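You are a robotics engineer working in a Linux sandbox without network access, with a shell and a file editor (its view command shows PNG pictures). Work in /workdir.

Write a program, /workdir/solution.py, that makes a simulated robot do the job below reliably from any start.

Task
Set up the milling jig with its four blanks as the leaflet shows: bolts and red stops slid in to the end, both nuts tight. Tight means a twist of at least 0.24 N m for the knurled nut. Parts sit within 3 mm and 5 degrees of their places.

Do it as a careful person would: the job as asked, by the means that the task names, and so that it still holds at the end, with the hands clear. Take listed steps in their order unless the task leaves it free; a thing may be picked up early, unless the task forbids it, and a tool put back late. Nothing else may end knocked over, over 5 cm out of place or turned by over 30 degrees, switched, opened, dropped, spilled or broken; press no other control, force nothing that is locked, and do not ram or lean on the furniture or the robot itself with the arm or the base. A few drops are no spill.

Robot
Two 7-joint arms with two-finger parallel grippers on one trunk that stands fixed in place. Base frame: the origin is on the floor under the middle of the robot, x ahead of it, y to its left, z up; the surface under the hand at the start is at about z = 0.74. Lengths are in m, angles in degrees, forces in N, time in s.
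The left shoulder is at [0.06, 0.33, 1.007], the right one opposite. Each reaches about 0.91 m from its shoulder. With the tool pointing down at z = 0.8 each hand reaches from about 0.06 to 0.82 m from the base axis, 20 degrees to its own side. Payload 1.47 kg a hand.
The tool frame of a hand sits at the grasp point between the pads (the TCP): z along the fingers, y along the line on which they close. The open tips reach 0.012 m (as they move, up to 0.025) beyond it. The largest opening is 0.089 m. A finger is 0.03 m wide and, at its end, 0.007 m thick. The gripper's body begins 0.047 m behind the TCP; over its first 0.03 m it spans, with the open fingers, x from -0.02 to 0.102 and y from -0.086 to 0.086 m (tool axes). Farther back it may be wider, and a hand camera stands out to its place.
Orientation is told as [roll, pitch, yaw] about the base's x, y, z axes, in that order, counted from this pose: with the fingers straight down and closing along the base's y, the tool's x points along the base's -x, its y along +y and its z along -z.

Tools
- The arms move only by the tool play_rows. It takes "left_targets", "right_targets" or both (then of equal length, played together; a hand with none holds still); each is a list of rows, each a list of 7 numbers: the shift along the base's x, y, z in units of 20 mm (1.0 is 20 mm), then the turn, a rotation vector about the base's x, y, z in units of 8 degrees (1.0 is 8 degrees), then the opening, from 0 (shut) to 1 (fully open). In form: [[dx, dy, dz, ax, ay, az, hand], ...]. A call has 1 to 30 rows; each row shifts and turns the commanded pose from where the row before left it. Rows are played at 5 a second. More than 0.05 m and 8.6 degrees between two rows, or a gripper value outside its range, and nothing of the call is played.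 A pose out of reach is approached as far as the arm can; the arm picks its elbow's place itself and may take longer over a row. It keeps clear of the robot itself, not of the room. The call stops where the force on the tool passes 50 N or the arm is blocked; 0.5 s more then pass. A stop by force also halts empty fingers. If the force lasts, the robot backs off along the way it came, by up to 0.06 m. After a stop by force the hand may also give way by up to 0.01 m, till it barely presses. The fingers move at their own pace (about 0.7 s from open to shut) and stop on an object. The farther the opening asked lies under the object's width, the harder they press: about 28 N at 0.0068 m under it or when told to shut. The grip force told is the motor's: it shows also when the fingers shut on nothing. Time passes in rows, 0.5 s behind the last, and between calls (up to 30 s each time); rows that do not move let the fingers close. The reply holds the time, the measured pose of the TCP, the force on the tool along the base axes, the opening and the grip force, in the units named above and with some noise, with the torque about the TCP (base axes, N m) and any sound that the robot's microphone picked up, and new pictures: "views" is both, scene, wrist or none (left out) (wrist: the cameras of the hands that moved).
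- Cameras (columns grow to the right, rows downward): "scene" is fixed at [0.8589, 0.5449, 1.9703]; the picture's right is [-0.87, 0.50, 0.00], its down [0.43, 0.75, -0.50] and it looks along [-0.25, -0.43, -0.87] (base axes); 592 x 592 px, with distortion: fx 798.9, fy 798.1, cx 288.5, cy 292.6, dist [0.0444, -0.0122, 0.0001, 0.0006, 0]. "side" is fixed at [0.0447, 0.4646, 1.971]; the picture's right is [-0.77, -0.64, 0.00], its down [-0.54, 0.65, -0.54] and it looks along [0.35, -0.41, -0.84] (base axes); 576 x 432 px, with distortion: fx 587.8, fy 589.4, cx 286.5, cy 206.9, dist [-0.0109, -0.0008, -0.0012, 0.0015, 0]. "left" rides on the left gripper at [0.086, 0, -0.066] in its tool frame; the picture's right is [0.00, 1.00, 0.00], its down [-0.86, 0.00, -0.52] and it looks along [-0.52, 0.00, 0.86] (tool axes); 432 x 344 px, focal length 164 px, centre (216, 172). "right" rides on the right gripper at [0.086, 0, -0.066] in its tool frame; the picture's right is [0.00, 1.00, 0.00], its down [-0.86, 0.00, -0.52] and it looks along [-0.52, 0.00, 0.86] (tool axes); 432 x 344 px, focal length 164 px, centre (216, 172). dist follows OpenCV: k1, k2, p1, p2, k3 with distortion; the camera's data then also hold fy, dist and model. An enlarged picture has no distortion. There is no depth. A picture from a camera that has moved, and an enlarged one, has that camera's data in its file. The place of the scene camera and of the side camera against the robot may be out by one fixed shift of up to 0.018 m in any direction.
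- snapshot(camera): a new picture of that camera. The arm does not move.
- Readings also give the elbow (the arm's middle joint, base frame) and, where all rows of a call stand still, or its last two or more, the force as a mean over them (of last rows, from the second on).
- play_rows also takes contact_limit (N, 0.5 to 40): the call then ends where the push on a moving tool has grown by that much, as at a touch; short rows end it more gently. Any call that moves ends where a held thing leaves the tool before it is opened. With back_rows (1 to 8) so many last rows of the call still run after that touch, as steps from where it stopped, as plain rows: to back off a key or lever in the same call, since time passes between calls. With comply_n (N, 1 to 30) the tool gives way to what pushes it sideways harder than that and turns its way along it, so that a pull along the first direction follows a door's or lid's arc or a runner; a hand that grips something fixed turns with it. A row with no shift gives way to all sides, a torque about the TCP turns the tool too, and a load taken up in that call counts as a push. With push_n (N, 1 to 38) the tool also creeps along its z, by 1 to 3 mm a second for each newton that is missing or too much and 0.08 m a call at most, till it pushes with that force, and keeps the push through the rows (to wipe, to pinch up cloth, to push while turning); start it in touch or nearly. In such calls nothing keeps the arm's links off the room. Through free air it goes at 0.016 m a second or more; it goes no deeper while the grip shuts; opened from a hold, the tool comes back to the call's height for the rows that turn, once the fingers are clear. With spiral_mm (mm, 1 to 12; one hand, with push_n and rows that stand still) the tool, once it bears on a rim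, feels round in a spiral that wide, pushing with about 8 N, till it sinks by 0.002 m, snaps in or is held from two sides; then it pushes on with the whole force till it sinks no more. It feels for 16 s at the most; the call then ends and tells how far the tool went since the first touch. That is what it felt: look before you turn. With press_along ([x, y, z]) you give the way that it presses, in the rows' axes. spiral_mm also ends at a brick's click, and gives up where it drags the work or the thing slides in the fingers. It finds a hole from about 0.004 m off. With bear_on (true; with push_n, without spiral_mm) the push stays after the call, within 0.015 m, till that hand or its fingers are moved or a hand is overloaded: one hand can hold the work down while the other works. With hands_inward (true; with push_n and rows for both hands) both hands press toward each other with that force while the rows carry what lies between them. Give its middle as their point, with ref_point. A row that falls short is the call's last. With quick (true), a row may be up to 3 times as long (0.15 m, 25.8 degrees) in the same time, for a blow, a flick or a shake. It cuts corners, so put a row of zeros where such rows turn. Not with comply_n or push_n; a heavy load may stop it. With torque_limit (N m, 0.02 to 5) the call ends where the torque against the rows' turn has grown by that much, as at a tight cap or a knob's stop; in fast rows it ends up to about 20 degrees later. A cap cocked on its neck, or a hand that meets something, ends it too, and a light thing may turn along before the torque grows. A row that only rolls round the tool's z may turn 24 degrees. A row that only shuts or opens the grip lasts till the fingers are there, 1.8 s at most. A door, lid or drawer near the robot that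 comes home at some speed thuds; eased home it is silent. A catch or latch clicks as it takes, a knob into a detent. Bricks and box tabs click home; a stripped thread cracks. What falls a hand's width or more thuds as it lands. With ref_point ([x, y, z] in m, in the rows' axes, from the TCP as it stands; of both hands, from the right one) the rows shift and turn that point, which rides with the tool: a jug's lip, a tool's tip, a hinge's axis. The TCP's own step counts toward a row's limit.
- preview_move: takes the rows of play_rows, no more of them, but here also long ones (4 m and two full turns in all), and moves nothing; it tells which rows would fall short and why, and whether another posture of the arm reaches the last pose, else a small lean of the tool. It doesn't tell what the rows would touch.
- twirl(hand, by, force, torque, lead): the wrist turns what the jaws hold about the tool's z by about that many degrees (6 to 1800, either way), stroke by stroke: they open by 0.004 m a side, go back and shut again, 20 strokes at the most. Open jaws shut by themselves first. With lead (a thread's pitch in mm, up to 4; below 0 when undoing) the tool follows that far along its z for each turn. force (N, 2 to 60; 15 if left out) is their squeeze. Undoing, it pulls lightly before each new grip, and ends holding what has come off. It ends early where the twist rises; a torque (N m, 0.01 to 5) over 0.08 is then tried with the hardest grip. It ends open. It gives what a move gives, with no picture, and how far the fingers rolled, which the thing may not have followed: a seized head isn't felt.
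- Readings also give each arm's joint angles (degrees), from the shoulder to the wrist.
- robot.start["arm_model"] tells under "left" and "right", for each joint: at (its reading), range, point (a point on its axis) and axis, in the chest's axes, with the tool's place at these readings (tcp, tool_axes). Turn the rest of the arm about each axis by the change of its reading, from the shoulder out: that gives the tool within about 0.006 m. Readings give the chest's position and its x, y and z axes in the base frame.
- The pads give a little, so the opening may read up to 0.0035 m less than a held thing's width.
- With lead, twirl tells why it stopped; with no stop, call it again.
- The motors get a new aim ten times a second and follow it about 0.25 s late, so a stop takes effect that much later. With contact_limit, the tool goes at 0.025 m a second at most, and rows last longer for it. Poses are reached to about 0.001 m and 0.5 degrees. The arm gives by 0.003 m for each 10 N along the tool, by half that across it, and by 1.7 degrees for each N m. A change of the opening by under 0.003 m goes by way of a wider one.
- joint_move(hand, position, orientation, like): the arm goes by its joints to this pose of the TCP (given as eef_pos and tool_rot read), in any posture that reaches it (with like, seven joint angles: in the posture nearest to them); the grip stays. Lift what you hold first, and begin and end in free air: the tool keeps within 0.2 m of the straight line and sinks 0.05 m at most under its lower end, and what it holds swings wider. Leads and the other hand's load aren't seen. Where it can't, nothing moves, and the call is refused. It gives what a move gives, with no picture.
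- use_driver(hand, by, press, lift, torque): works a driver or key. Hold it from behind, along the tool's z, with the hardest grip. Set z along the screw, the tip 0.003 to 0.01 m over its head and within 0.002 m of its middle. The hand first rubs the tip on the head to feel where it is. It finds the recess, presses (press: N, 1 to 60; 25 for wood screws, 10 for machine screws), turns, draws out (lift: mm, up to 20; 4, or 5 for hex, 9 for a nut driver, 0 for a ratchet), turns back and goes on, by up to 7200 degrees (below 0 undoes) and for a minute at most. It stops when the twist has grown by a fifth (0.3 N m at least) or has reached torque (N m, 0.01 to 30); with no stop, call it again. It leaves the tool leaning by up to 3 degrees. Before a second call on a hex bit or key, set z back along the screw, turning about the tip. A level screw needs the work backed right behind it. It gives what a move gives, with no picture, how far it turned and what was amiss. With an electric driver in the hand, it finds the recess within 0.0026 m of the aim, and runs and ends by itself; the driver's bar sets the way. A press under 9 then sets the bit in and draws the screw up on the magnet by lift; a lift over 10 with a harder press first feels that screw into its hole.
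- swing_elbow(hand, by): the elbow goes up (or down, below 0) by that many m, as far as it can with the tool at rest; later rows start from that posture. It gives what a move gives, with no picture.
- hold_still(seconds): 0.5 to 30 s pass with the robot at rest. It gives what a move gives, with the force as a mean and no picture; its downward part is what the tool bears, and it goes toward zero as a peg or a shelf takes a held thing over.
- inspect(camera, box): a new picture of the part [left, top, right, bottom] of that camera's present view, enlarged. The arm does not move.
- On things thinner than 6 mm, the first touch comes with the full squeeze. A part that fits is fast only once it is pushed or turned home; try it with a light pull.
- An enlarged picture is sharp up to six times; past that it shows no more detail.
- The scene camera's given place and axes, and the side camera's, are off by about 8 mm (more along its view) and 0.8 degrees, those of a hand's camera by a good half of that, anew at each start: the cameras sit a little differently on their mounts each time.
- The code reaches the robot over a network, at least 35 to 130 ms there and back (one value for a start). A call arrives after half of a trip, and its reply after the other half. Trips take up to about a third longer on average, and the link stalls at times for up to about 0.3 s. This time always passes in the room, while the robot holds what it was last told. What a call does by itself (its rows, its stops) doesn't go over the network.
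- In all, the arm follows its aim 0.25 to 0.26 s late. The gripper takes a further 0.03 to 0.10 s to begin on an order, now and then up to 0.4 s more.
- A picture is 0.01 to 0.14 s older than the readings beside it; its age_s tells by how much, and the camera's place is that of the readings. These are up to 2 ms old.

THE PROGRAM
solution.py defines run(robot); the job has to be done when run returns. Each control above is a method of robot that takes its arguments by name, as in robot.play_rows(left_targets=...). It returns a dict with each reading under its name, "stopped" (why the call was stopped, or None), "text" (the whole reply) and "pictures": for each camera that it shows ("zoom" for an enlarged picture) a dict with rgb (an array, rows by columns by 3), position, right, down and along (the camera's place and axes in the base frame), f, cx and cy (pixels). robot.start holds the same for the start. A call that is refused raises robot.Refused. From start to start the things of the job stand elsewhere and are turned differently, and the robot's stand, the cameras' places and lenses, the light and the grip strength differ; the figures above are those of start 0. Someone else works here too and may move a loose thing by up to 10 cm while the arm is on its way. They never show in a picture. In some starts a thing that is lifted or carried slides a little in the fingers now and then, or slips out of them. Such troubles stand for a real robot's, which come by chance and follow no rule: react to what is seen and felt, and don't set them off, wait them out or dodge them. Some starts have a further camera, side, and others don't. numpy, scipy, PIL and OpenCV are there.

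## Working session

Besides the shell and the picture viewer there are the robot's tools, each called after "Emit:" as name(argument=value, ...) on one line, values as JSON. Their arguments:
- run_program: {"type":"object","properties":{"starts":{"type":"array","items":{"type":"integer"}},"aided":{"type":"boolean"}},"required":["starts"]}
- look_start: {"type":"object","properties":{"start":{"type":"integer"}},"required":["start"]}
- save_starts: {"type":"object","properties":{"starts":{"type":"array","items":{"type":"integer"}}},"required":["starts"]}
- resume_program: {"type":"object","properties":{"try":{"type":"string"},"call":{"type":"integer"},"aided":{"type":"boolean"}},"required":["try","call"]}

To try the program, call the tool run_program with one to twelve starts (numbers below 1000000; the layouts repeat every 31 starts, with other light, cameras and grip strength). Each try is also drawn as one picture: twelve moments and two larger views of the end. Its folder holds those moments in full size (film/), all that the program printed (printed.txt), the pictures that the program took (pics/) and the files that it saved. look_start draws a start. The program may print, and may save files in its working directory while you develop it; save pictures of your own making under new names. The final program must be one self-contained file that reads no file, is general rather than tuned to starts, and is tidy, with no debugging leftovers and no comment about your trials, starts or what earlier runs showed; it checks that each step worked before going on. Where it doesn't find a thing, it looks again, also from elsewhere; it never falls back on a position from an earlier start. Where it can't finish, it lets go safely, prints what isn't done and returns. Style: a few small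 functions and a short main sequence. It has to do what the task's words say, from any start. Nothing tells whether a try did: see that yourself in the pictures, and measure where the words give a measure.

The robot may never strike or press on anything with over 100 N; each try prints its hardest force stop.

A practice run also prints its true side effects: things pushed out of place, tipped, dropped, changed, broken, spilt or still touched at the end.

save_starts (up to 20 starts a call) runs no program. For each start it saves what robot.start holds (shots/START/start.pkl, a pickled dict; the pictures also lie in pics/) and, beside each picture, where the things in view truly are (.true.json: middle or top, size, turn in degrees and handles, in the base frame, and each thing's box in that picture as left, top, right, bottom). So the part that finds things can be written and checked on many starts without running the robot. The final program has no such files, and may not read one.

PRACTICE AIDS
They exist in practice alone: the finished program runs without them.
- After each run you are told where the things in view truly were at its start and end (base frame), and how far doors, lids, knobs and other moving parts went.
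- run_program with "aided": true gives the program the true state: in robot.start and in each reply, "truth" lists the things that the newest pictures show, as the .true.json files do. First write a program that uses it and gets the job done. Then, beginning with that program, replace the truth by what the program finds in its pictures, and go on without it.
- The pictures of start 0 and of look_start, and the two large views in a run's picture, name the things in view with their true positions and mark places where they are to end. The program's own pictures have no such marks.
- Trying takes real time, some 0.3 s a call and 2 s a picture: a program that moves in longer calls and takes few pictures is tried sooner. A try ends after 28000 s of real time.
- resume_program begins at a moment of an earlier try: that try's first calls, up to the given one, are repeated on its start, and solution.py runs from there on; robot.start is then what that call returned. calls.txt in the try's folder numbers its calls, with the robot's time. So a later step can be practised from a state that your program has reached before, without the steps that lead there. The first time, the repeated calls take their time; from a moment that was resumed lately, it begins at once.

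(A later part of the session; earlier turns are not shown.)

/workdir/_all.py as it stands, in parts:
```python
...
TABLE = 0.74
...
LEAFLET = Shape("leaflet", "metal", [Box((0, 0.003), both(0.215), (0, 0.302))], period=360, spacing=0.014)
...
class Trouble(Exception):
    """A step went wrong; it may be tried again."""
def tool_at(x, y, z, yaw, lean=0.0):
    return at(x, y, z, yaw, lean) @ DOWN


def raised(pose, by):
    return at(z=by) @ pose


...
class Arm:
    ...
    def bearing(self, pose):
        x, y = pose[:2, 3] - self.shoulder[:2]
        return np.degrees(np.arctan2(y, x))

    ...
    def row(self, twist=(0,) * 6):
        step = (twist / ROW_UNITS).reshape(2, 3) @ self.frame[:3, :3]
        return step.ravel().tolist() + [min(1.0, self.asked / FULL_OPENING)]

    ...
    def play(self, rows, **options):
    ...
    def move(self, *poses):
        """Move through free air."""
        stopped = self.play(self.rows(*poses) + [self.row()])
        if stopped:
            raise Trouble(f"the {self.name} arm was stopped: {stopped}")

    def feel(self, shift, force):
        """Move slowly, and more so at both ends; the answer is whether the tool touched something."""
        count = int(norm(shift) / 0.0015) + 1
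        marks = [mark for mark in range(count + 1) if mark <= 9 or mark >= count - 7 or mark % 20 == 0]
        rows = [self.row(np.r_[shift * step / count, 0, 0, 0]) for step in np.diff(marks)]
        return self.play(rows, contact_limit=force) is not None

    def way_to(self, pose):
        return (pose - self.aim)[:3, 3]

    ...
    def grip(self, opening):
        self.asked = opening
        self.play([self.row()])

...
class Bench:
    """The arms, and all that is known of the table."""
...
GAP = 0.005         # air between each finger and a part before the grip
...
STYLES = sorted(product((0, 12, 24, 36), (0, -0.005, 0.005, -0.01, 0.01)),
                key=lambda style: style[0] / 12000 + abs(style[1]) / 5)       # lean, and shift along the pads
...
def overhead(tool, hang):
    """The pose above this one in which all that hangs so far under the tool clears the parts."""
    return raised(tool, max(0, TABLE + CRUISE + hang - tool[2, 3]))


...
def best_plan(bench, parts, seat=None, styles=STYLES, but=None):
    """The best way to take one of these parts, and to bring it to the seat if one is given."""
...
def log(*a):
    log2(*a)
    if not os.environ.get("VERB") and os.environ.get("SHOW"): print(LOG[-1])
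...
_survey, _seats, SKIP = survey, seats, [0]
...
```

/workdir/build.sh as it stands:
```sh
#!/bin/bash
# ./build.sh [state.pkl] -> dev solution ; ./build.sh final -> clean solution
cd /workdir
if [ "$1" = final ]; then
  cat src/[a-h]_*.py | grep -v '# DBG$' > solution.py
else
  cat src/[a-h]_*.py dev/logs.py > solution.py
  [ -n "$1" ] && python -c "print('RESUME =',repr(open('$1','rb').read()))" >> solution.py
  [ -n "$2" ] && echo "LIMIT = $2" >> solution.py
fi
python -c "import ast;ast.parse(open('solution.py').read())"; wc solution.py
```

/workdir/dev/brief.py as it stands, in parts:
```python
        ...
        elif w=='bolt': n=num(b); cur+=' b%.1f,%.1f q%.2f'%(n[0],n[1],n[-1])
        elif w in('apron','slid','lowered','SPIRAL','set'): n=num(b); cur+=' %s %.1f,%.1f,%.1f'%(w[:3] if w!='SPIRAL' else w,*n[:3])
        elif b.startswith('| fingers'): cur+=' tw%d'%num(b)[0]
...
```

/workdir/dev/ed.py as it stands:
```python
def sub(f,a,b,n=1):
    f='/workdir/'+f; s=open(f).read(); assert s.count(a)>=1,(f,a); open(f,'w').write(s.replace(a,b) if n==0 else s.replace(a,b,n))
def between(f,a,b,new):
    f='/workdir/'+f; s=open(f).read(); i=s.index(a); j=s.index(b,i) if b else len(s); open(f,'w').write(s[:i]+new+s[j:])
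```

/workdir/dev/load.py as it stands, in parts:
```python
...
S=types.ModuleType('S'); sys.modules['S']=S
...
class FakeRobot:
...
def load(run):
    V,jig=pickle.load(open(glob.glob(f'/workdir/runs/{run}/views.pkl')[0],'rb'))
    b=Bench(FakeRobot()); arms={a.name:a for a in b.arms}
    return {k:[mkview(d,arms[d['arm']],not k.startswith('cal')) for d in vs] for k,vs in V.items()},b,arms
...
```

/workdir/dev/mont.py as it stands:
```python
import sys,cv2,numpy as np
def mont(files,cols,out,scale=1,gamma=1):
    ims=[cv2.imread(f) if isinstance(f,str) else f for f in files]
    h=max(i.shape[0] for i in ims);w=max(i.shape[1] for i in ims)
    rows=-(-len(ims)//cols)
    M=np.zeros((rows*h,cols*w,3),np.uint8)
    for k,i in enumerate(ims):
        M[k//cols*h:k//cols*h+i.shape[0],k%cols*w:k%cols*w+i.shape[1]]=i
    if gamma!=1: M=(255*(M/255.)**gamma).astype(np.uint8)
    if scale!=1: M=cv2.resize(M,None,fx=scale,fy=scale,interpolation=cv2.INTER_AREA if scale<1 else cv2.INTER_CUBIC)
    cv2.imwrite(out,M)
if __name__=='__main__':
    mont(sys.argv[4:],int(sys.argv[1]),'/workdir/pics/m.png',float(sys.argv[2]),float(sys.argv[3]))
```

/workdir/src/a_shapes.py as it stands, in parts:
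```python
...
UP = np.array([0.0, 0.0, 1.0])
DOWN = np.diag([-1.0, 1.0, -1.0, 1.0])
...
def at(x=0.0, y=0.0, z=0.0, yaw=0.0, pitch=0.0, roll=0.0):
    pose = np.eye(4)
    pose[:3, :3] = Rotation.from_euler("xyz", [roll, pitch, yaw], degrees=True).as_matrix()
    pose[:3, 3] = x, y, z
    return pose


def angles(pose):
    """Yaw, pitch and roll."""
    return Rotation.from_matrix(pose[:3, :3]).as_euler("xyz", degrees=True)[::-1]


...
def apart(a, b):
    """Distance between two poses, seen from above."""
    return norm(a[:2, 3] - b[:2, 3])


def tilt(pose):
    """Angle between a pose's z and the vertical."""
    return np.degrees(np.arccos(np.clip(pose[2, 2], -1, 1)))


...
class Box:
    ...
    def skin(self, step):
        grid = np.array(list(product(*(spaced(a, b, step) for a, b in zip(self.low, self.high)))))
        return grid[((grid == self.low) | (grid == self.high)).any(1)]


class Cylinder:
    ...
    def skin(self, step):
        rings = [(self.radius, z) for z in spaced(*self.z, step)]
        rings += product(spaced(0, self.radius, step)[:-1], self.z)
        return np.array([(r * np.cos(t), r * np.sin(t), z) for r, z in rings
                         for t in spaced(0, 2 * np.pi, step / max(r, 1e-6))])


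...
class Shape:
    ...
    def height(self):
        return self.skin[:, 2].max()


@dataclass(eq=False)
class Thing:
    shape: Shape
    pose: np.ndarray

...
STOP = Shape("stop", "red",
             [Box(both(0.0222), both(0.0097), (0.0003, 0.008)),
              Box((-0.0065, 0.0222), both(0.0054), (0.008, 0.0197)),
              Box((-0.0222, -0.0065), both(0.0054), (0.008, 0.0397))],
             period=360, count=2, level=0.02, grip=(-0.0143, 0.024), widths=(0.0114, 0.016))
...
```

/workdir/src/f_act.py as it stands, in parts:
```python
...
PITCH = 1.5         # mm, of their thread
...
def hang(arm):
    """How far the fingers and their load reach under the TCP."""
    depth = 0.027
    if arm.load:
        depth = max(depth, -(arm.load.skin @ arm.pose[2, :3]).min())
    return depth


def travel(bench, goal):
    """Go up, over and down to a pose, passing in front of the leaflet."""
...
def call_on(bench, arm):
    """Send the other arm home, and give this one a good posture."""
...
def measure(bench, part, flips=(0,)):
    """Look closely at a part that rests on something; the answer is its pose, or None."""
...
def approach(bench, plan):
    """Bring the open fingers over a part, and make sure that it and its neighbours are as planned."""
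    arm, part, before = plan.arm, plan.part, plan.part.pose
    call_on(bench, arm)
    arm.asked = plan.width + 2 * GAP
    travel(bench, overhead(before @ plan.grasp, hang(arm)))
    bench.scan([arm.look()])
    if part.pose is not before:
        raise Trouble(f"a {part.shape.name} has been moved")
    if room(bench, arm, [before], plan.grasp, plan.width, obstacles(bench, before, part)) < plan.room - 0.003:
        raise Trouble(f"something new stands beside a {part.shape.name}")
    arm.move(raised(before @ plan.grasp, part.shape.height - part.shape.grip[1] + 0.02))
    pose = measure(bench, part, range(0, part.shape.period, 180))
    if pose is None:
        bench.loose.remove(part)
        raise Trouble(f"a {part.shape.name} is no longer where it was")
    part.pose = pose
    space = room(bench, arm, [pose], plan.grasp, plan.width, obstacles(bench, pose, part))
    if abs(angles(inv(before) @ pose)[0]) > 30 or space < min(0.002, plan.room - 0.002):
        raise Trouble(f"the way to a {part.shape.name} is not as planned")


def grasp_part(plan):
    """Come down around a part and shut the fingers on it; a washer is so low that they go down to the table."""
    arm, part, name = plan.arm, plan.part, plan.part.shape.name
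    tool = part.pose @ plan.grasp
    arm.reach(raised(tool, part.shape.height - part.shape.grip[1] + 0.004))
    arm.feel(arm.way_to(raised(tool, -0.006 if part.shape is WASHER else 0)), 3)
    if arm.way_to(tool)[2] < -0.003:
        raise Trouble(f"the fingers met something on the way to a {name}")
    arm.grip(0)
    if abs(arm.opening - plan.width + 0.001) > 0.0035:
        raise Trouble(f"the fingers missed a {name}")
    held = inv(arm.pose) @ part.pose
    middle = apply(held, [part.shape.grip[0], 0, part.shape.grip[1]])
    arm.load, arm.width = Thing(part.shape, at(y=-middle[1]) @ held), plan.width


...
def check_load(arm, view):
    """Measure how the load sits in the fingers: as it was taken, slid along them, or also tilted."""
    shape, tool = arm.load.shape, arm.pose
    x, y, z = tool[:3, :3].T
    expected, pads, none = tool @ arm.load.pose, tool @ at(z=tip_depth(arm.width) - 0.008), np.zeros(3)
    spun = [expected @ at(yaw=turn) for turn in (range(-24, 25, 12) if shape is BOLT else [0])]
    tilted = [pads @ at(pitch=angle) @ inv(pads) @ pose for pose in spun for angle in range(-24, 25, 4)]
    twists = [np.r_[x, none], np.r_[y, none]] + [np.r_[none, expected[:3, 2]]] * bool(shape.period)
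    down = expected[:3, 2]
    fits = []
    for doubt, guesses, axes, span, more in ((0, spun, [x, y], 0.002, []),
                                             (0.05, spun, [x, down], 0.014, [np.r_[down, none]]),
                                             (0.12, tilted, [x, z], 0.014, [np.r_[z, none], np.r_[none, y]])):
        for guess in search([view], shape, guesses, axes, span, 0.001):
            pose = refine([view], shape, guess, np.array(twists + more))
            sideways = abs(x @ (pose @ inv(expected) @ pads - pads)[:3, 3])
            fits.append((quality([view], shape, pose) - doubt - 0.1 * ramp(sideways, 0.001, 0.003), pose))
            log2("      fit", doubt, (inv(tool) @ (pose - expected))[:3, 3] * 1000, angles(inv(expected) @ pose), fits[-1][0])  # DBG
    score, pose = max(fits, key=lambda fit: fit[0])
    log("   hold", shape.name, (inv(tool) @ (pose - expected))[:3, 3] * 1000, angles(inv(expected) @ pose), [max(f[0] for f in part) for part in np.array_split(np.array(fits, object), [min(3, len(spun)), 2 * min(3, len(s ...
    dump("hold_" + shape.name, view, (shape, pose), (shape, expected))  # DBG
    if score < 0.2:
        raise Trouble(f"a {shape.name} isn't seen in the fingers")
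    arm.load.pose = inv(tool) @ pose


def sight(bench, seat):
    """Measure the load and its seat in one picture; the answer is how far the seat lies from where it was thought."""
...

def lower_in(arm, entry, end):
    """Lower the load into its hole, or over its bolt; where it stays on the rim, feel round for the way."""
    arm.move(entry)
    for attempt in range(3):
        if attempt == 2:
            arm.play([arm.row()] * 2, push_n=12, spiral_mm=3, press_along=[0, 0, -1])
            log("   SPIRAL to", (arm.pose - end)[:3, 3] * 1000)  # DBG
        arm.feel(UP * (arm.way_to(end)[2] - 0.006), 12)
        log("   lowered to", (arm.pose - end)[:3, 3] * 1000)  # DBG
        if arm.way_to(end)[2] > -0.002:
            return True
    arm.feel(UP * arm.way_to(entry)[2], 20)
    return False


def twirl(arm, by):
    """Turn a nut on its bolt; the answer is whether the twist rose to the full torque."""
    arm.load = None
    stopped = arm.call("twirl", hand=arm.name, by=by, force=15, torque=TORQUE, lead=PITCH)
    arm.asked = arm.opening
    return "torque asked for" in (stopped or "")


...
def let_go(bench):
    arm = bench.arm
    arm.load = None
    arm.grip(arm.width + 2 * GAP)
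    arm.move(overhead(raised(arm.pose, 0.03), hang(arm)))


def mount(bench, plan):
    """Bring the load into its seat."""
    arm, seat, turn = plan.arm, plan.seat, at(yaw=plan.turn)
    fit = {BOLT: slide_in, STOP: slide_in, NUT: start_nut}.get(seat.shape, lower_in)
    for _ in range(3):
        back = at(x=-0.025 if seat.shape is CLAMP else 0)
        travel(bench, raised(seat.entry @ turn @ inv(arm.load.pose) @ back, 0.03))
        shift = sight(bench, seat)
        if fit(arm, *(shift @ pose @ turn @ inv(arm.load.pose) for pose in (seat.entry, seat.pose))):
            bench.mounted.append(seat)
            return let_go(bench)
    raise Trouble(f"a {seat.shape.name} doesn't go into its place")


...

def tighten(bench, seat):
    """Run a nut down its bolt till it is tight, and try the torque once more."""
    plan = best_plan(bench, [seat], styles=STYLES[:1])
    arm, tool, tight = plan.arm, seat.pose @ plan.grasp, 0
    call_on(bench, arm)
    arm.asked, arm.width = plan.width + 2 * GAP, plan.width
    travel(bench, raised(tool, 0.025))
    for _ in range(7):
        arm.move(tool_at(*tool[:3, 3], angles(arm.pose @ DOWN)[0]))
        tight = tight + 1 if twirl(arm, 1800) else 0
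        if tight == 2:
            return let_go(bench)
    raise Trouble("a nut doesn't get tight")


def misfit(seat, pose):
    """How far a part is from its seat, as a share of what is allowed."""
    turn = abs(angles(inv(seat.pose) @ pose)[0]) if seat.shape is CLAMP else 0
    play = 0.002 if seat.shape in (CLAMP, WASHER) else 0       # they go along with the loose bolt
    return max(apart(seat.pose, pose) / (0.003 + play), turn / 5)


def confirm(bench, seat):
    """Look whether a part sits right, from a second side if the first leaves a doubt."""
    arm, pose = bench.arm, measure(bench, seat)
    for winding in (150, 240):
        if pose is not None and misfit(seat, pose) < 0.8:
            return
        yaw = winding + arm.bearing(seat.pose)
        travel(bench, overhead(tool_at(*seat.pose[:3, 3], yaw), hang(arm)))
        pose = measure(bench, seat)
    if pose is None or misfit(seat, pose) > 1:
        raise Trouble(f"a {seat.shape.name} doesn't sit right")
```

```bash
cd /workdir && for r in 013_start1 018_start2 018_start3 019_start4 019_start6 019_start7; do echo == $r; grep -h -E "PLAN|lowered to|SPIRAL to" runs/$r/log.txt | python3 -c "
import sys,re
cur=[];name=''
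def out():
    if len(cur)>1: print(name,cur)
for l in sys.stdin:
    if 'PLAN' in l: out(); cur=[]; name=l[:5]+' '+l[16:].split()[1]
    else: cur.append(('S' if 'SPIRAL' in l else '')+str([round(float(x),1) for x in re.findall(r'-?\d+\.?\d*(?:e[-+]?\d+)?',l[16:])]))
out()
"; done; python dev/brief.py 018_start3 019_start4 019_start6 019_start7 | grep -E "==|bolt|pin|liner|blank|TROUBLE" | cut -c1-230
```

```text
== 013_start1
  386 blank ['[-0.2, -0.7, 30.9]', 'S[-0.6, -0.1, -0.9]']
== 018_start2
  250 pin ['[0.9, 1.0, 19.7]', '[0.6, 1.3, 19.7]', 'S[-0.9, -1.0, -0.3]', '[-0.5, -0.6, -0.4]']
  341 liner ['[0.0, 0.5, 17.1]', '[0.3, -0.1, -0.7]']
  368 liner ['[0.1, -0.9, 17.9]', '[0.1, -1.0, 17.8]', 'S[-0.1, -0.7, -2.0]', '[-0.1, -0.7, -2.0]']
== 018_start3
  606 nut ['[1.0, -0.3, 5.1]', '[0.8, 0.0, 4.3]', 'S[-0.7, -0.6, -1.7]', '[-0.5, -0.5, -1.8]']
== 019_start4
== 019_start6
  303 liner ['[0.8, -0.2, 5.8]', '[0.6, -0.3, 5.7]', 'S[-0.7, -0.3, -0.5]', '[-0.5, -0.3, -0.6]']
== 019_start7
  266 pin ['[0.9, 0.4, 18.6]', '[-0.6, -0.5, -1.5]']
  980 nut ['[1.9, 0.8, 6.9]', '[2.3, 0.8, 6.7]', 'S[-3.4, 1.4, -0.6]', '[-2.9, 1.5, -0.9]']
== 018_start3
  76 bolt   r r7.0 L0 w10 s0 |m -0.1,-0.2 1d q0.77 |h -0.9,-0.2,-0.0 -0,0,0 q0.63/0.62/0.46 j0.5 q0.85 apr -0.1,-0.1,-0.7 sli -0.5,0.7,-0.7 |m 0.7,0.6 6d q0.54
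 132 bolt   r r7.0 L0 w10 s0 |m -0.7,0.1 -2d q0.73 |h -0.0,0.2,0.0 -2,0,0 q0.65/0.65/0.49 j0.4 q0.85 apr 0.0,0.0,-1.1 sli -0.7,0.5,-1.1 |m 0.1,0.6 6d q0.56
 242 pin    r r7.0 L0 w16 s5 |m 0.2,0.1 0d q0.72 |h -0.0,-0.2,-0.0 0,0,0 q0.62/0.58/0.51 j0.5 q0.89 low 0.1,0.3,-0.4 |m 0.2,-0.2 -0d q0.77
 272 liner  r r7.0 L0 w44 s0 |m -0.2,-0.5 0d q0.87 |h 0.0,0.1,0.0 -0,0,0 q0.83/0.78/0.72 j0.6 q0.83 low 0.1,-0.5,-0.1 |m 0.3,-0.4 -0d q0.89
 298 liner  r r7.0 L0 w44 s0 |m 0.2,0.7 0d q0.76 |h 0.5,-0.2,0.0 -0,0,-0 q0.79/0.78/0.72 j0.4 q0.83 low 0.3,0.3,0.9 |m -0.0,-0.5 -0d q0.88
 321 liner  l r7.0 L0 w44 s0 |m 0.5,0.2 0d q0.81 |h -0.2,-0.3,0.0 -0,0,-0 q0.74/0.70/0.64 j0.4 q0.81 low 0.5,0.2,0.1 |m 0.0,0.3 -0d q0.90
 350 liner  l r7.0 L0 w44 s0 |m 0.6,-0.5 0d q0.81 |h 0.3,-0.1,0.0 -0,0,-0 q0.77/0.72/0.66 j0.4 q0.83 low 0.8,-0.2,0.6 |m 0.6,0.3 -0d q0.86
 376 blank  r r7.0 L0 w58 s0 |m 0.0,0.0 0d q0.80 |h 0.4,-0.3,-0.0 -0,0,0 q0.76/0.74/0.67 j0.3 q0.81 low 0.2,-0.1,0.2 |m 0.3,-0.5 -0d q0.87
 406 blank  r r7.0 L12 w58 s0 |m 1.0,-0.6 0d q0.53 |h -1.6,-0.1,1.1 0,0,-0 q0.56/0.58/0.51 j0.3 q0.78 low 0.4,0.6,-0.3 |m 0.6,0.7 -0d q0.81
 431 blank  l r7.0 L0 w58 s5 |m 0.6,-0.5 0d q0.74 |h 0.2,-0.2,0.0 -0,0,0 q0.69/0.66/0.59 j0.4 q0.79 low 0.0,-0.7,0.8 |m -0.4,-1.0 -0d q0.78
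 461 blank  l r7.0 L24 w58 s0 |m 0.1,0.1 0d q0.75 |h 0.2,-0.3,0.0 -0,0,0 q0.74/0.70/0.64 j0.3 q0.74 low -0.2,0.1,0.3 |m -0.0,0.4 -0d q0.80
 571    !! TROUBLE a washer doesn't sit right
== 019_start4
  76 bolt   r r7.0 L0 w10 s0 |m 0.5,0.2 1d q0.75 |h -0.3,-0.1,-0.0 -0,0,0 q0.64/0.59/0.52 j0.4 q0.83 apr -0.8,-0.9,-0.5 sli -1.1,-0.8,-0.5 |m 0.8,-0.2 6d q0.67
 142 bolt   r r7.0 L12 w10 s0 |m 0.4,-0.1 0d q0.70 |h -0.8,0.5,-0.0 1,0,0 q0.57/0.53/0.38 j0.5 q0.79 apr -0.0,-0.1,-0.4 sli -75.8,-0.4,-0.5 sli -0.3,-1.0,-0.6 |m 0.2,-0.7 6d q0.66
 275 pin    r r7.0 L0 w16 s0 |m 0.4,0.2 0d q0.80 |h -1.4,0.4,-0.0 -0,0,-0 q0.69/0.60/0.48 j0.4 q0.89 low -0.1,-0.7,-0.7 |m 0.6,-0.2 0d q0.77
 303 liner  r r7.0 L0 w44 s0 |m 0.7,-0.2 0d q0.87 |h 0.3,0.4,0.0 0,0,0 q0.82/0.77/0.72 j0.6 q0.83 low 0.7,-0.1,0.2 |m 0.6,-0.2 0d q0.89
 326 liner  l r7.0 L0 w44 s0 ASIDE |m 0.1,0.5 0d q0.84 |h 0.1,-0.2,-0.0 0,0,0 q0.82/0.77/0.70 set 2.2,0.6,-0.0
 356 liner  r r7.0 L0 w44 s0 |m 2.0,0.0 -0d q0.85 |h 0.3,0.5,0.0 -0,0,-0 q0.83/0.78/0.71 j1.0 q0.79 low -0.1,0.3,-0.7 |m 0.1,0.6 0d q0.86
 386 liner  l r7.0 L0 w44 s0 |m 0.1,-0.4 0d q0.84 |h -0.2,-0.2,0.0 -0,0,0 q0.77/0.72/0.65 j0.6 q0.76 low 0.2,-0.0,-0.6 |m -0.1,-0.7 0d q0.88
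 416 liner  l r7.0 L0 w44 s0 |m 0.7,-0.3 0d q0.76 |h -0.1,0.0,0.0 0,0,0 q0.77/0.72/0.66 j0.1 q0.82 low 0.3,-0.4,-0.2 |m 0.7,-0.6 0d q0.86
 439 blank  r r7.0 L0 w58 s0 |m 0.7,-0.3 0d q0.84 |h -0.2,0.3,-0.0 -0,0,-0 q0.77/0.72/0.65 j0.3 q0.81 low 0.2,0.6,-0.4 |m 0.2,0.7 0d q0.84
 470 blank  l r7.0 L12 w58 s0 |m -0.2,-0.2 0d q0.82 |h 0.4,-0.1,-0.0 -0,0,-0 q0.70/0.65/0.58 j0.3 q0.76 low 1.3,0.4,-0.4 |m 0.8,0.0 0d q0.76
 502 blank  l r7.0 L12 w58 s0 |m -0.2,-0.3 0d q0.80 |h -0.1,0.1,0.0 -0,0,0 q0.77/0.73/0.66 j0.2 q0.75 low 0.4,-1.3,-0.3 |m 0.4,-0.6 0d q0.78
 530 blank  l r7.0 L12 w58 s0 |m -0.1,0.2 0d q0.77 |h 1.0,-0.1,0.0 0,0,0 q0.70/0.65/0.58 j0.3 q0.77 low 0.3,-0.4,-0.2 |m -0.0,-0.6 0d q0.77
== 019_start6
  79 bolt   r r7.0 L0 w10 s0 |m -0.5,-0.1 1d q0.74 |h -0.5,0.2,-0.0 -0,0,0 q0.63/0.59/0.45 j0.4 q0.83 apr 0.0,-0.2,-0.2 sli -72.9,-0.1,-0.1 sli 0.4,0.3,-0.2 |m -0.2,0.8 6d q0.65
 151 bolt   r r7.0 L0 w10 s0 |m -0.9,0.0 1d q0.71 |h -0.3,0.4,0.0 1,0,0 q0.68/0.65/0.57 j0.2 q0.81 apr 0.4,0.4,0.2 sli 0.7,0.0,0.3 |m 0.2,0.6 -6d q0.67
 250 pin    r r7.0 L0 w16 s10 |m -0.3,0.1 0d q0.78 |h 0.5,0.1,-0.0 0,0,0 q0.69/0.64/0.60 j0.3 q0.88 low -0.2,-0.1,0.1 |m -0.3,0.2 0d q0.77
 278 liner  r r7.0 L0 w44 s0 |m -0.2,0.1 0d q0.78 |h -0.5,0.0,1.4 -0,0,0 q0.64/0.75/0.69 j0.3 q0.81 low 0.3,0.0,-0.5 |m 0.4,0.6 0d q0.85
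 303 liner  l r7.0 L0 w44 s0 |m 0.8,0.7 0d q0.77 |h 0.3,-0.7,-0.0 -0,0,0 q0.77/0.72/0.65 j0.7 q0.82 low 0.8,-0.2,5.8 low 0.6,-0.3,5.7
 344 liner  l r7.0 L0 w44 s0 |m 0.4,0.3 0d q0.79 |h -0.4,-0.4,-0.0 0,0,0 q0.70/0.67/0.59 j0.3 q0.79 low 0.4,-0.8,0.9 |m -0.2,-0.2 0d q0.90
 371 liner  r r7.0 L0 w44 s0 |m 0.2,0.6 0d q0.71 |h -0.6,-0.1,1.1 0,0,0 q0.64/0.71/0.64 j0.4 q0.79 low 0.6,-0.1,-0.4 |m 0.5,0.1 0d q0.89
 402 blank  r r7.0 L0 w58 s0 |m 0.4,-0.2 0d q0.70 |h -0.1,0.1,-0.0 -0,0,-0 q0.76/0.71/0.64 j0.3 q0.80 low 0.9,-0.7,0.1 |m 0.3,-0.9 0d q0.83
 426 blank  l r7.0 L0 w58 s0 |m -6.4,-3.0 0d q0.03
 434    !! TROUBLE a blank is no longer where it was
 436    !! found blank [0.6411 0.0454]
 436 blank  l r7.0 L0 w58 s0 |m 0.2,0.4 0d q0.69 |h -0.1,-0.4,0.0 0,0,-0 q0.66/0.64/0.57 j0.5 q0.76 low -0.1,-0.6,0.5 |m -1.0,0.1 0d q0.83
 462 blank  l r7.0 L0 w58 s0 |m 1.0,-0.0 0d q0.72 |h 0.2,-0.3,-0.0 0,0,-0 q0.65/0.62/0.55 j0.5 q0.76 low -0.1,-0.4,0.6 |m -0.4,0.3 0d q0.80
 489 blank  l r7.0 L0 w58 s0 |m 0.1,0.7 0d q0.71 |h 0.4,-0.5,0.0 -0,0,0 q0.69/0.64/0.57 j0.4 q0.80 low 0.3,-0.8,0.1 |m 0.2,-1.1 0d q0.82
== 019_start7
  79 bolt   r r7.0 L12 w10 s0 |m -0.1,0.2 1d q0.71 |h -0.2,0.0,-0.0 -2,0,0 q0.63/0.56/0.46 j0.4 q0.86 apr -0.0,0.0,-0.4 sli 0.8,-0.2,-0.1 |m 0.2,0.4 -6d q0.57
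 140 bolt   r r7.0 L0 w10 s0 |m -0.2,-0.1 -2d q0.73 |h 0.3,0.2,-0.0 -0,0,0 q0.63/0.60/0.56 j0.5 q0.83 apr 0.0,-0.1,-0.1 sli 0.4,0.1,-0.0 |m 0.2,0.1 -0d q0.68
 266 pin    r r7.0 L0 w16 s0 |m 1.0,-0.1 0d q0.77 |h -2.3,-0.3,3.8 0,0,0 q0.46/0.58/0.49 j0.1 q0.88 low 0.9,0.4,18.6 low -0.6,-0.5,-1.5 |m 0.3,0.2 -0d q0.78
 296 liner  l r7.0 L0 w44 s0 ASIDE |m -0.1,0.2 0d q0.83 |h 0.2,0.0,0.0 0,0,0 q0.81/0.77/0.70 set 0.8,-0.1,0.5
 333 liner  r r7.0 L0 w44 s0 |m 1.2,-0.1 -0d q0.86 |h -0.3,-0.1,-0.0 0,0,0 q0.78/0.73/0.67 j0.3 q0.84 low 0.2,0.6,-0.1 |m 0.3,0.4 -0d q0.85
 366 liner  l r7.0 L0 w44 s0 |m 0.1,0.3 0d q0.83 |h 0.1,-0.2,-0.0 0,0,-0 q0.75/0.70/0.64 j0.5 q0.82 low 0.4,-1.0,0.1 |m 0.0,-0.8 -0d q0.89
 395 liner  l r7.0 L12 w44 s0 ASIDE |m -5.6,-6.4 0d q0.01
 404    !! TROUBLE a liner is no longer where it was
 406    !! found liner [0.8063 0.3433]
 406 liner  l r7.0 L12 w44 s0 ASIDE |m 0.0,0.4 0d q0.77 |h 0.4,-0.5,0.0 0,0,0 q0.72/0.67/0.61 set 0.0,-0.2,0.2
 434 liner  l r7.0 L0 w44 s0 |m 0.1,-0.4 -0d q0.74 |h -0.3,0.0,-0.0 0,0,0 q0.76/0.71/0.65 j0.4 q0.80 low 0.6,-0.1,-0.4 |m 1.0,-0.3 -0d q0.88
 458 liner  l r7.0 L24 w44 s5 ASIDE |m -0.4,-0.1 0d q0.78 |h 0.4,-0.1,0.0 -0,0,-0 q0.82/0.77/0.70 set -0.1,0.2,0.7
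 489 liner  l r7.0 L0 w44 s0 |m 0.1,-0.1 -0d q0.75 |h -0.4,-0.4,-0.0 0,0,-0 q0.77/0.72/0.66 j0.6 q0.79 low 0.3,-0.6,-0.3 |m 0.7,-0.7 -0d q0.86
 512 blank  r r7.0 L0 w58 s5 |m 0.1,-0.4 0d q0.77 |h 0.1,0.9,0.0 0,0,-0 q0.73/0.68/0.61 j1.0 q0.84 low 0.8,0.5,-0.4 |m 1.1,0.3 -0d q0.82
 546 blank  l r7.0 L0 w58 s0 |m 0.3,0.3 0d q0.77 |h 0.5,-0.6,-0.0 -0,0,-0 q0.69/0.65/0.58 j0.7 q0.80 low 0.5,-0.6,-0.3 |m 0.2,-0.7 -0d q0.77
 581 blank  l r7.0 L0 w58 s0 |m 0.6,0.2 0d q0.74 |h -0.4,-0.1,-0.0 0,0,-0 q0.69/0.63/0.57 j1.0 q0.79 low 0.7,-0.5,-0.6 |m 0.9,-1.2 -0d q0.78
 607 blank  l r7.0 L12 w58 s0 |m -0.0,0.1 0d q0.80 |h 0.1,0.1,-0.0 -0,0,-0 q0.70/0.65/0.58 j0.4 q0.73 low 0.4,-0.3,-0.2 |m 0.2,-0.1 -0d q0.77
```

```bash
cd /workdir/dev && cat > e5.py <<'EOF'
from ed import *
f='src/f_act.py'
sub(f,'''    tilted = [pads @ at(pitch=angle) @ inv(pads) @ pose for pose in spun for angle in range(-24, 25, 4)]
''','''    slid = [pose @ at(z=-by) for pose in spun for by in np.arange(0, shape.spare - 0.01, 0.024)] or spun
    tilted = [pads @ at(pitch=angle) @ inv(pads) @ pose for pose in slid for angle in range(-24, 25, 4)]
''')
sub(f,"(0.05, spun, [x, down]","(0.05, slid, [x, down]")
sub(f,'''        travel(bench, raised(seat.entry @ turn @ inv(arm.load.pose) @ back, 0.03))
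        shift = sight(bench, seat)
''','''        travel(bench, raised(seat.entry @ turn @ inv(arm.load.pose) @ back, max(0.03, seat.shape.spare)))
        shift = sight(bench, seat)
        moved = arm.load.pose @ plan.grasp
        if norm(moved[:3, 3]) > 0.009 or tilt(plan.grasp @ arm.load.pose) > 4:
            raise Trouble(f"a {seat.shape.name} has slid in the fingers")
''')
sub(f,"part.shape.height - part.shape.grip[1] + 0.02","part.shape.spare + 0.02")
sub(f,"part.shape.height - part.shape.grip[1] + 0.004","part.shape.spare + 0.004")
between(f,"def lower_in","def twirl",'''def lower_in(arm, entry, end):
    """Lower the load into its hole, or over its bolt; where it stays on the rim, aim anew and then feel round."""
    for attempt in range(4):
        if attempt == 0:
            arm.move(entry)
        elif attempt == 2:
            arm.move(at(*(end - arm.pose)[:2, 3] * 0.6) @ entry)
        elif attempt == 3:
            arm.play([arm.row()] * 2, push_n=12, spiral_mm=3, press_along=[0, 0, -1])
            log("   SPIRAL to", (arm.pose - end)[:3, 3] * 1000)  # DBG
        arm.feel(UP * (arm.way_to(end)[2] - 0.006), 12)
        log("   lowered to", (arm.pose - end)[:3, 3] * 1000)  # DBG
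        if arm.way_to(end)[2] > -0.002:
            return True
    arm.feel(UP * arm.way_to(entry)[2], 20)
    return False


''')
between(f,"def tighten","def misfit",'''def reach_for(bench, plan, opening):
    """Bring a hand with this opening just over the place at which a plan takes its part."""
    call_on(bench, plan.arm)
    plan.arm.asked, plan.arm.width = opening, plan.width
    travel(bench, raised(plan.part.pose @ plan.grasp, 0.025))
    return plan.arm, plan.part.pose @ plan.grasp


def push_home(bench, stop):
    """Push a stop, and the bolt before it, to the end of their slot with the shut fingers."""
    plan = best_plan(bench, [Thing(STOP, stop.pose @ at(-0.033))], but=stop)
    if plan.room < 0:
        raise Trouble("no hand gets at a stop")
    arm, tool = reach_for(bench, plan, 0)
    along = stop.pose[:3, 0]
    if arm.feel(arm.way_to(tool), 3) or not arm.feel(along * 0.025, 8):
        raise Trouble("a stop isn't where it was put")
    log("   pushed", (arm.pose - tool)[:3, 3] * 1000)  # DBG
    arm.move(tool, overhead(tool, hang(arm)))


def turn_nut(bench, nut, by):
    """Undo a nut by so much or, from 0 up, run it down till it is tight, and try the torque once more."""
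    plan, tight = best_plan(bench, [nut], styles=STYLES[:1]), 0
    arm, tool = reach_for(bench, plan, plan.width + 2 * GAP)
    for _ in range(7):
        arm.move(tool_at(*tool[:3, 3], angles(arm.pose @ DOWN)[0]))
        tight = tight + 1 if twirl(arm, by) else 0
        if tight == 2 or by < 0:
            return let_go(bench)
    raise Trouble("a nut doesn't get tight")


def secure(bench, nut):
    """Tighten a nut with its bolt at the end of the slot; the bolt's head turns a little and shoves the stop."""
    stop = min((seat for seat in bench.mounted if seat.shape is STOP), key=lambda seat: apart(seat.pose, nut.pose))
    for attempt in range(2):
        if attempt:
            turn_nut(bench, nut, -180)
        push_home(bench, stop)
        turn_nut(bench, nut, 1800)
        push_home(bench, stop)
        if sits_right(bench, stop):
            return
    raise Trouble("a stop doesn't stay at the end of its slot")


''')
between(f,"def confirm",None,'''def sits_right(bench, seat):
    """Look whether a part sits right, from further sides if the first leaves a doubt."""
    arm, misfits = bench.arm, []
    for winding in (None, 240, 120):
        if winding:
            travel(bench, overhead(tool_at(*seat.pose[:3, 3], winding + arm.bearing(seat.pose)), hang(arm)))
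        pose = measure(bench, seat)
        if pose is not None:
            misfits.append(misfit(seat, pose))
            if misfits[-1] < 0.75:
                return True
    return bool(misfits) and np.mean(misfits) < 1
''')
sub(f,'lead=PITCH)','lead=PITCH * np.sign(by))')
sub('src/g_main.py','''        tighten(bench, seat)
    confirm(bench, seat)
''','''        secure(bench, seat)
    if not sits_right(bench, seat):
        raise Trouble(f"a {seat.shape.name} doesn't sit right")
''')
sub('src/a_shapes.py','''        return self.skin[:, 2].max()
''','''        return self.skin[:, 2].max()

    @property
    def spare(self):
        """How much of it stands over the fingertips when it is held."""
        return self.height - self.grip[1]
''')
sub('dev/brief.py',"'SPIRAL','set')","'SPIRAL','set','pushed')")
EOF
python e5.py && cd .. && ./build.sh && grep -n "asked == 0" -B6 -A4 src/g_main.py
```

```text
 1536  8980 71191 solution.py
76-
77-def free_hand(bench):
78-    """Set down what the hand holds, and lift it clear."""
79-    arm = bench.arm
80-    if arm.load:
81-        set_down(bench, plan_release(bench))
82:    elif arm.asked == 0:
83-        arm.grip(min(FULL_OPENING, arm.opening + 2 * GAP))
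84-    arm.move(overhead(arm.pose, 0.06))
85-
86-
```

```bash
cd /workdir/dev && cat > t14.py <<'EOF'
from load import *
b=Bench(FakeRobot())
for x in (.51,.6,.68,.7):
  for y in (-.06,0,.1):
    b.jig=at(x,y,TABLE); b.furniture=[Thing(LEAFLET,b.jig@at(.19,pitch=30))]; b.mounted=S._seats(b.jig); b.loose=[]
    out=[]
    for stop in b.mounted[2:4]:
        p=best_plan(b,[Thing(STOP,stop.pose@at(-.033))],but=stop)
        T=p.part.pose@p.grasp
        out.append('%s room %.1f yaw %.0f lean %.0f'%(p.arm.name,p.room*1000,angles(T@DOWN)[0],tilt(T@DOWN)))
    print(x,y,out)
EOF
python t14.py
```

```text
0.51 -0.06 ['right room 7.0 yaw 0 lean 0', 'right room 7.0 yaw 0 lean 0']
0.51 0 ['right room 7.0 yaw 0 lean 0', 'left room 7.0 yaw 0 lean 0']
0.51 0.1 ['left room 7.0 yaw 0 lean 0', 'right room 7.0 yaw 0 lean 0']
0.6 -0.06 ['right room 7.0 yaw 0 lean 0', 'right room 7.0 yaw 0 lean 0']
0.6 0 ['right room 7.0 yaw 0 lean 0', 'left room 7.0 yaw 0 lean 0']
0.6 0.1 ['left room 7.0 yaw 0 lean 0', 'right room 7.0 yaw 0 lean 0']
0.68 -0.06 ['right room 7.0 yaw 0 lean 0', 'right room 7.0 yaw 0 lean 0']
0.68 0 ['right room 7.0 yaw 0 lean 0', 'left room 7.0 yaw 0 lean 0']
0.68 0.1 ['left room 7.0 yaw 0 lean 0', 'right room 7.0 yaw 0 lean 0']
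0.7 -0.06 ['right room 7.0 yaw 0 lean 0', 'right room 7.0 yaw 0 lean 0']
0.7 0 ['left room 7.0 yaw 0 lean 0', 'right room 7.0 yaw 0 lean 0']
0.7 0.1 ['left room 7.0 yaw 0 lean 0', 'right room 7.0 yaw 0 lean 0']
```

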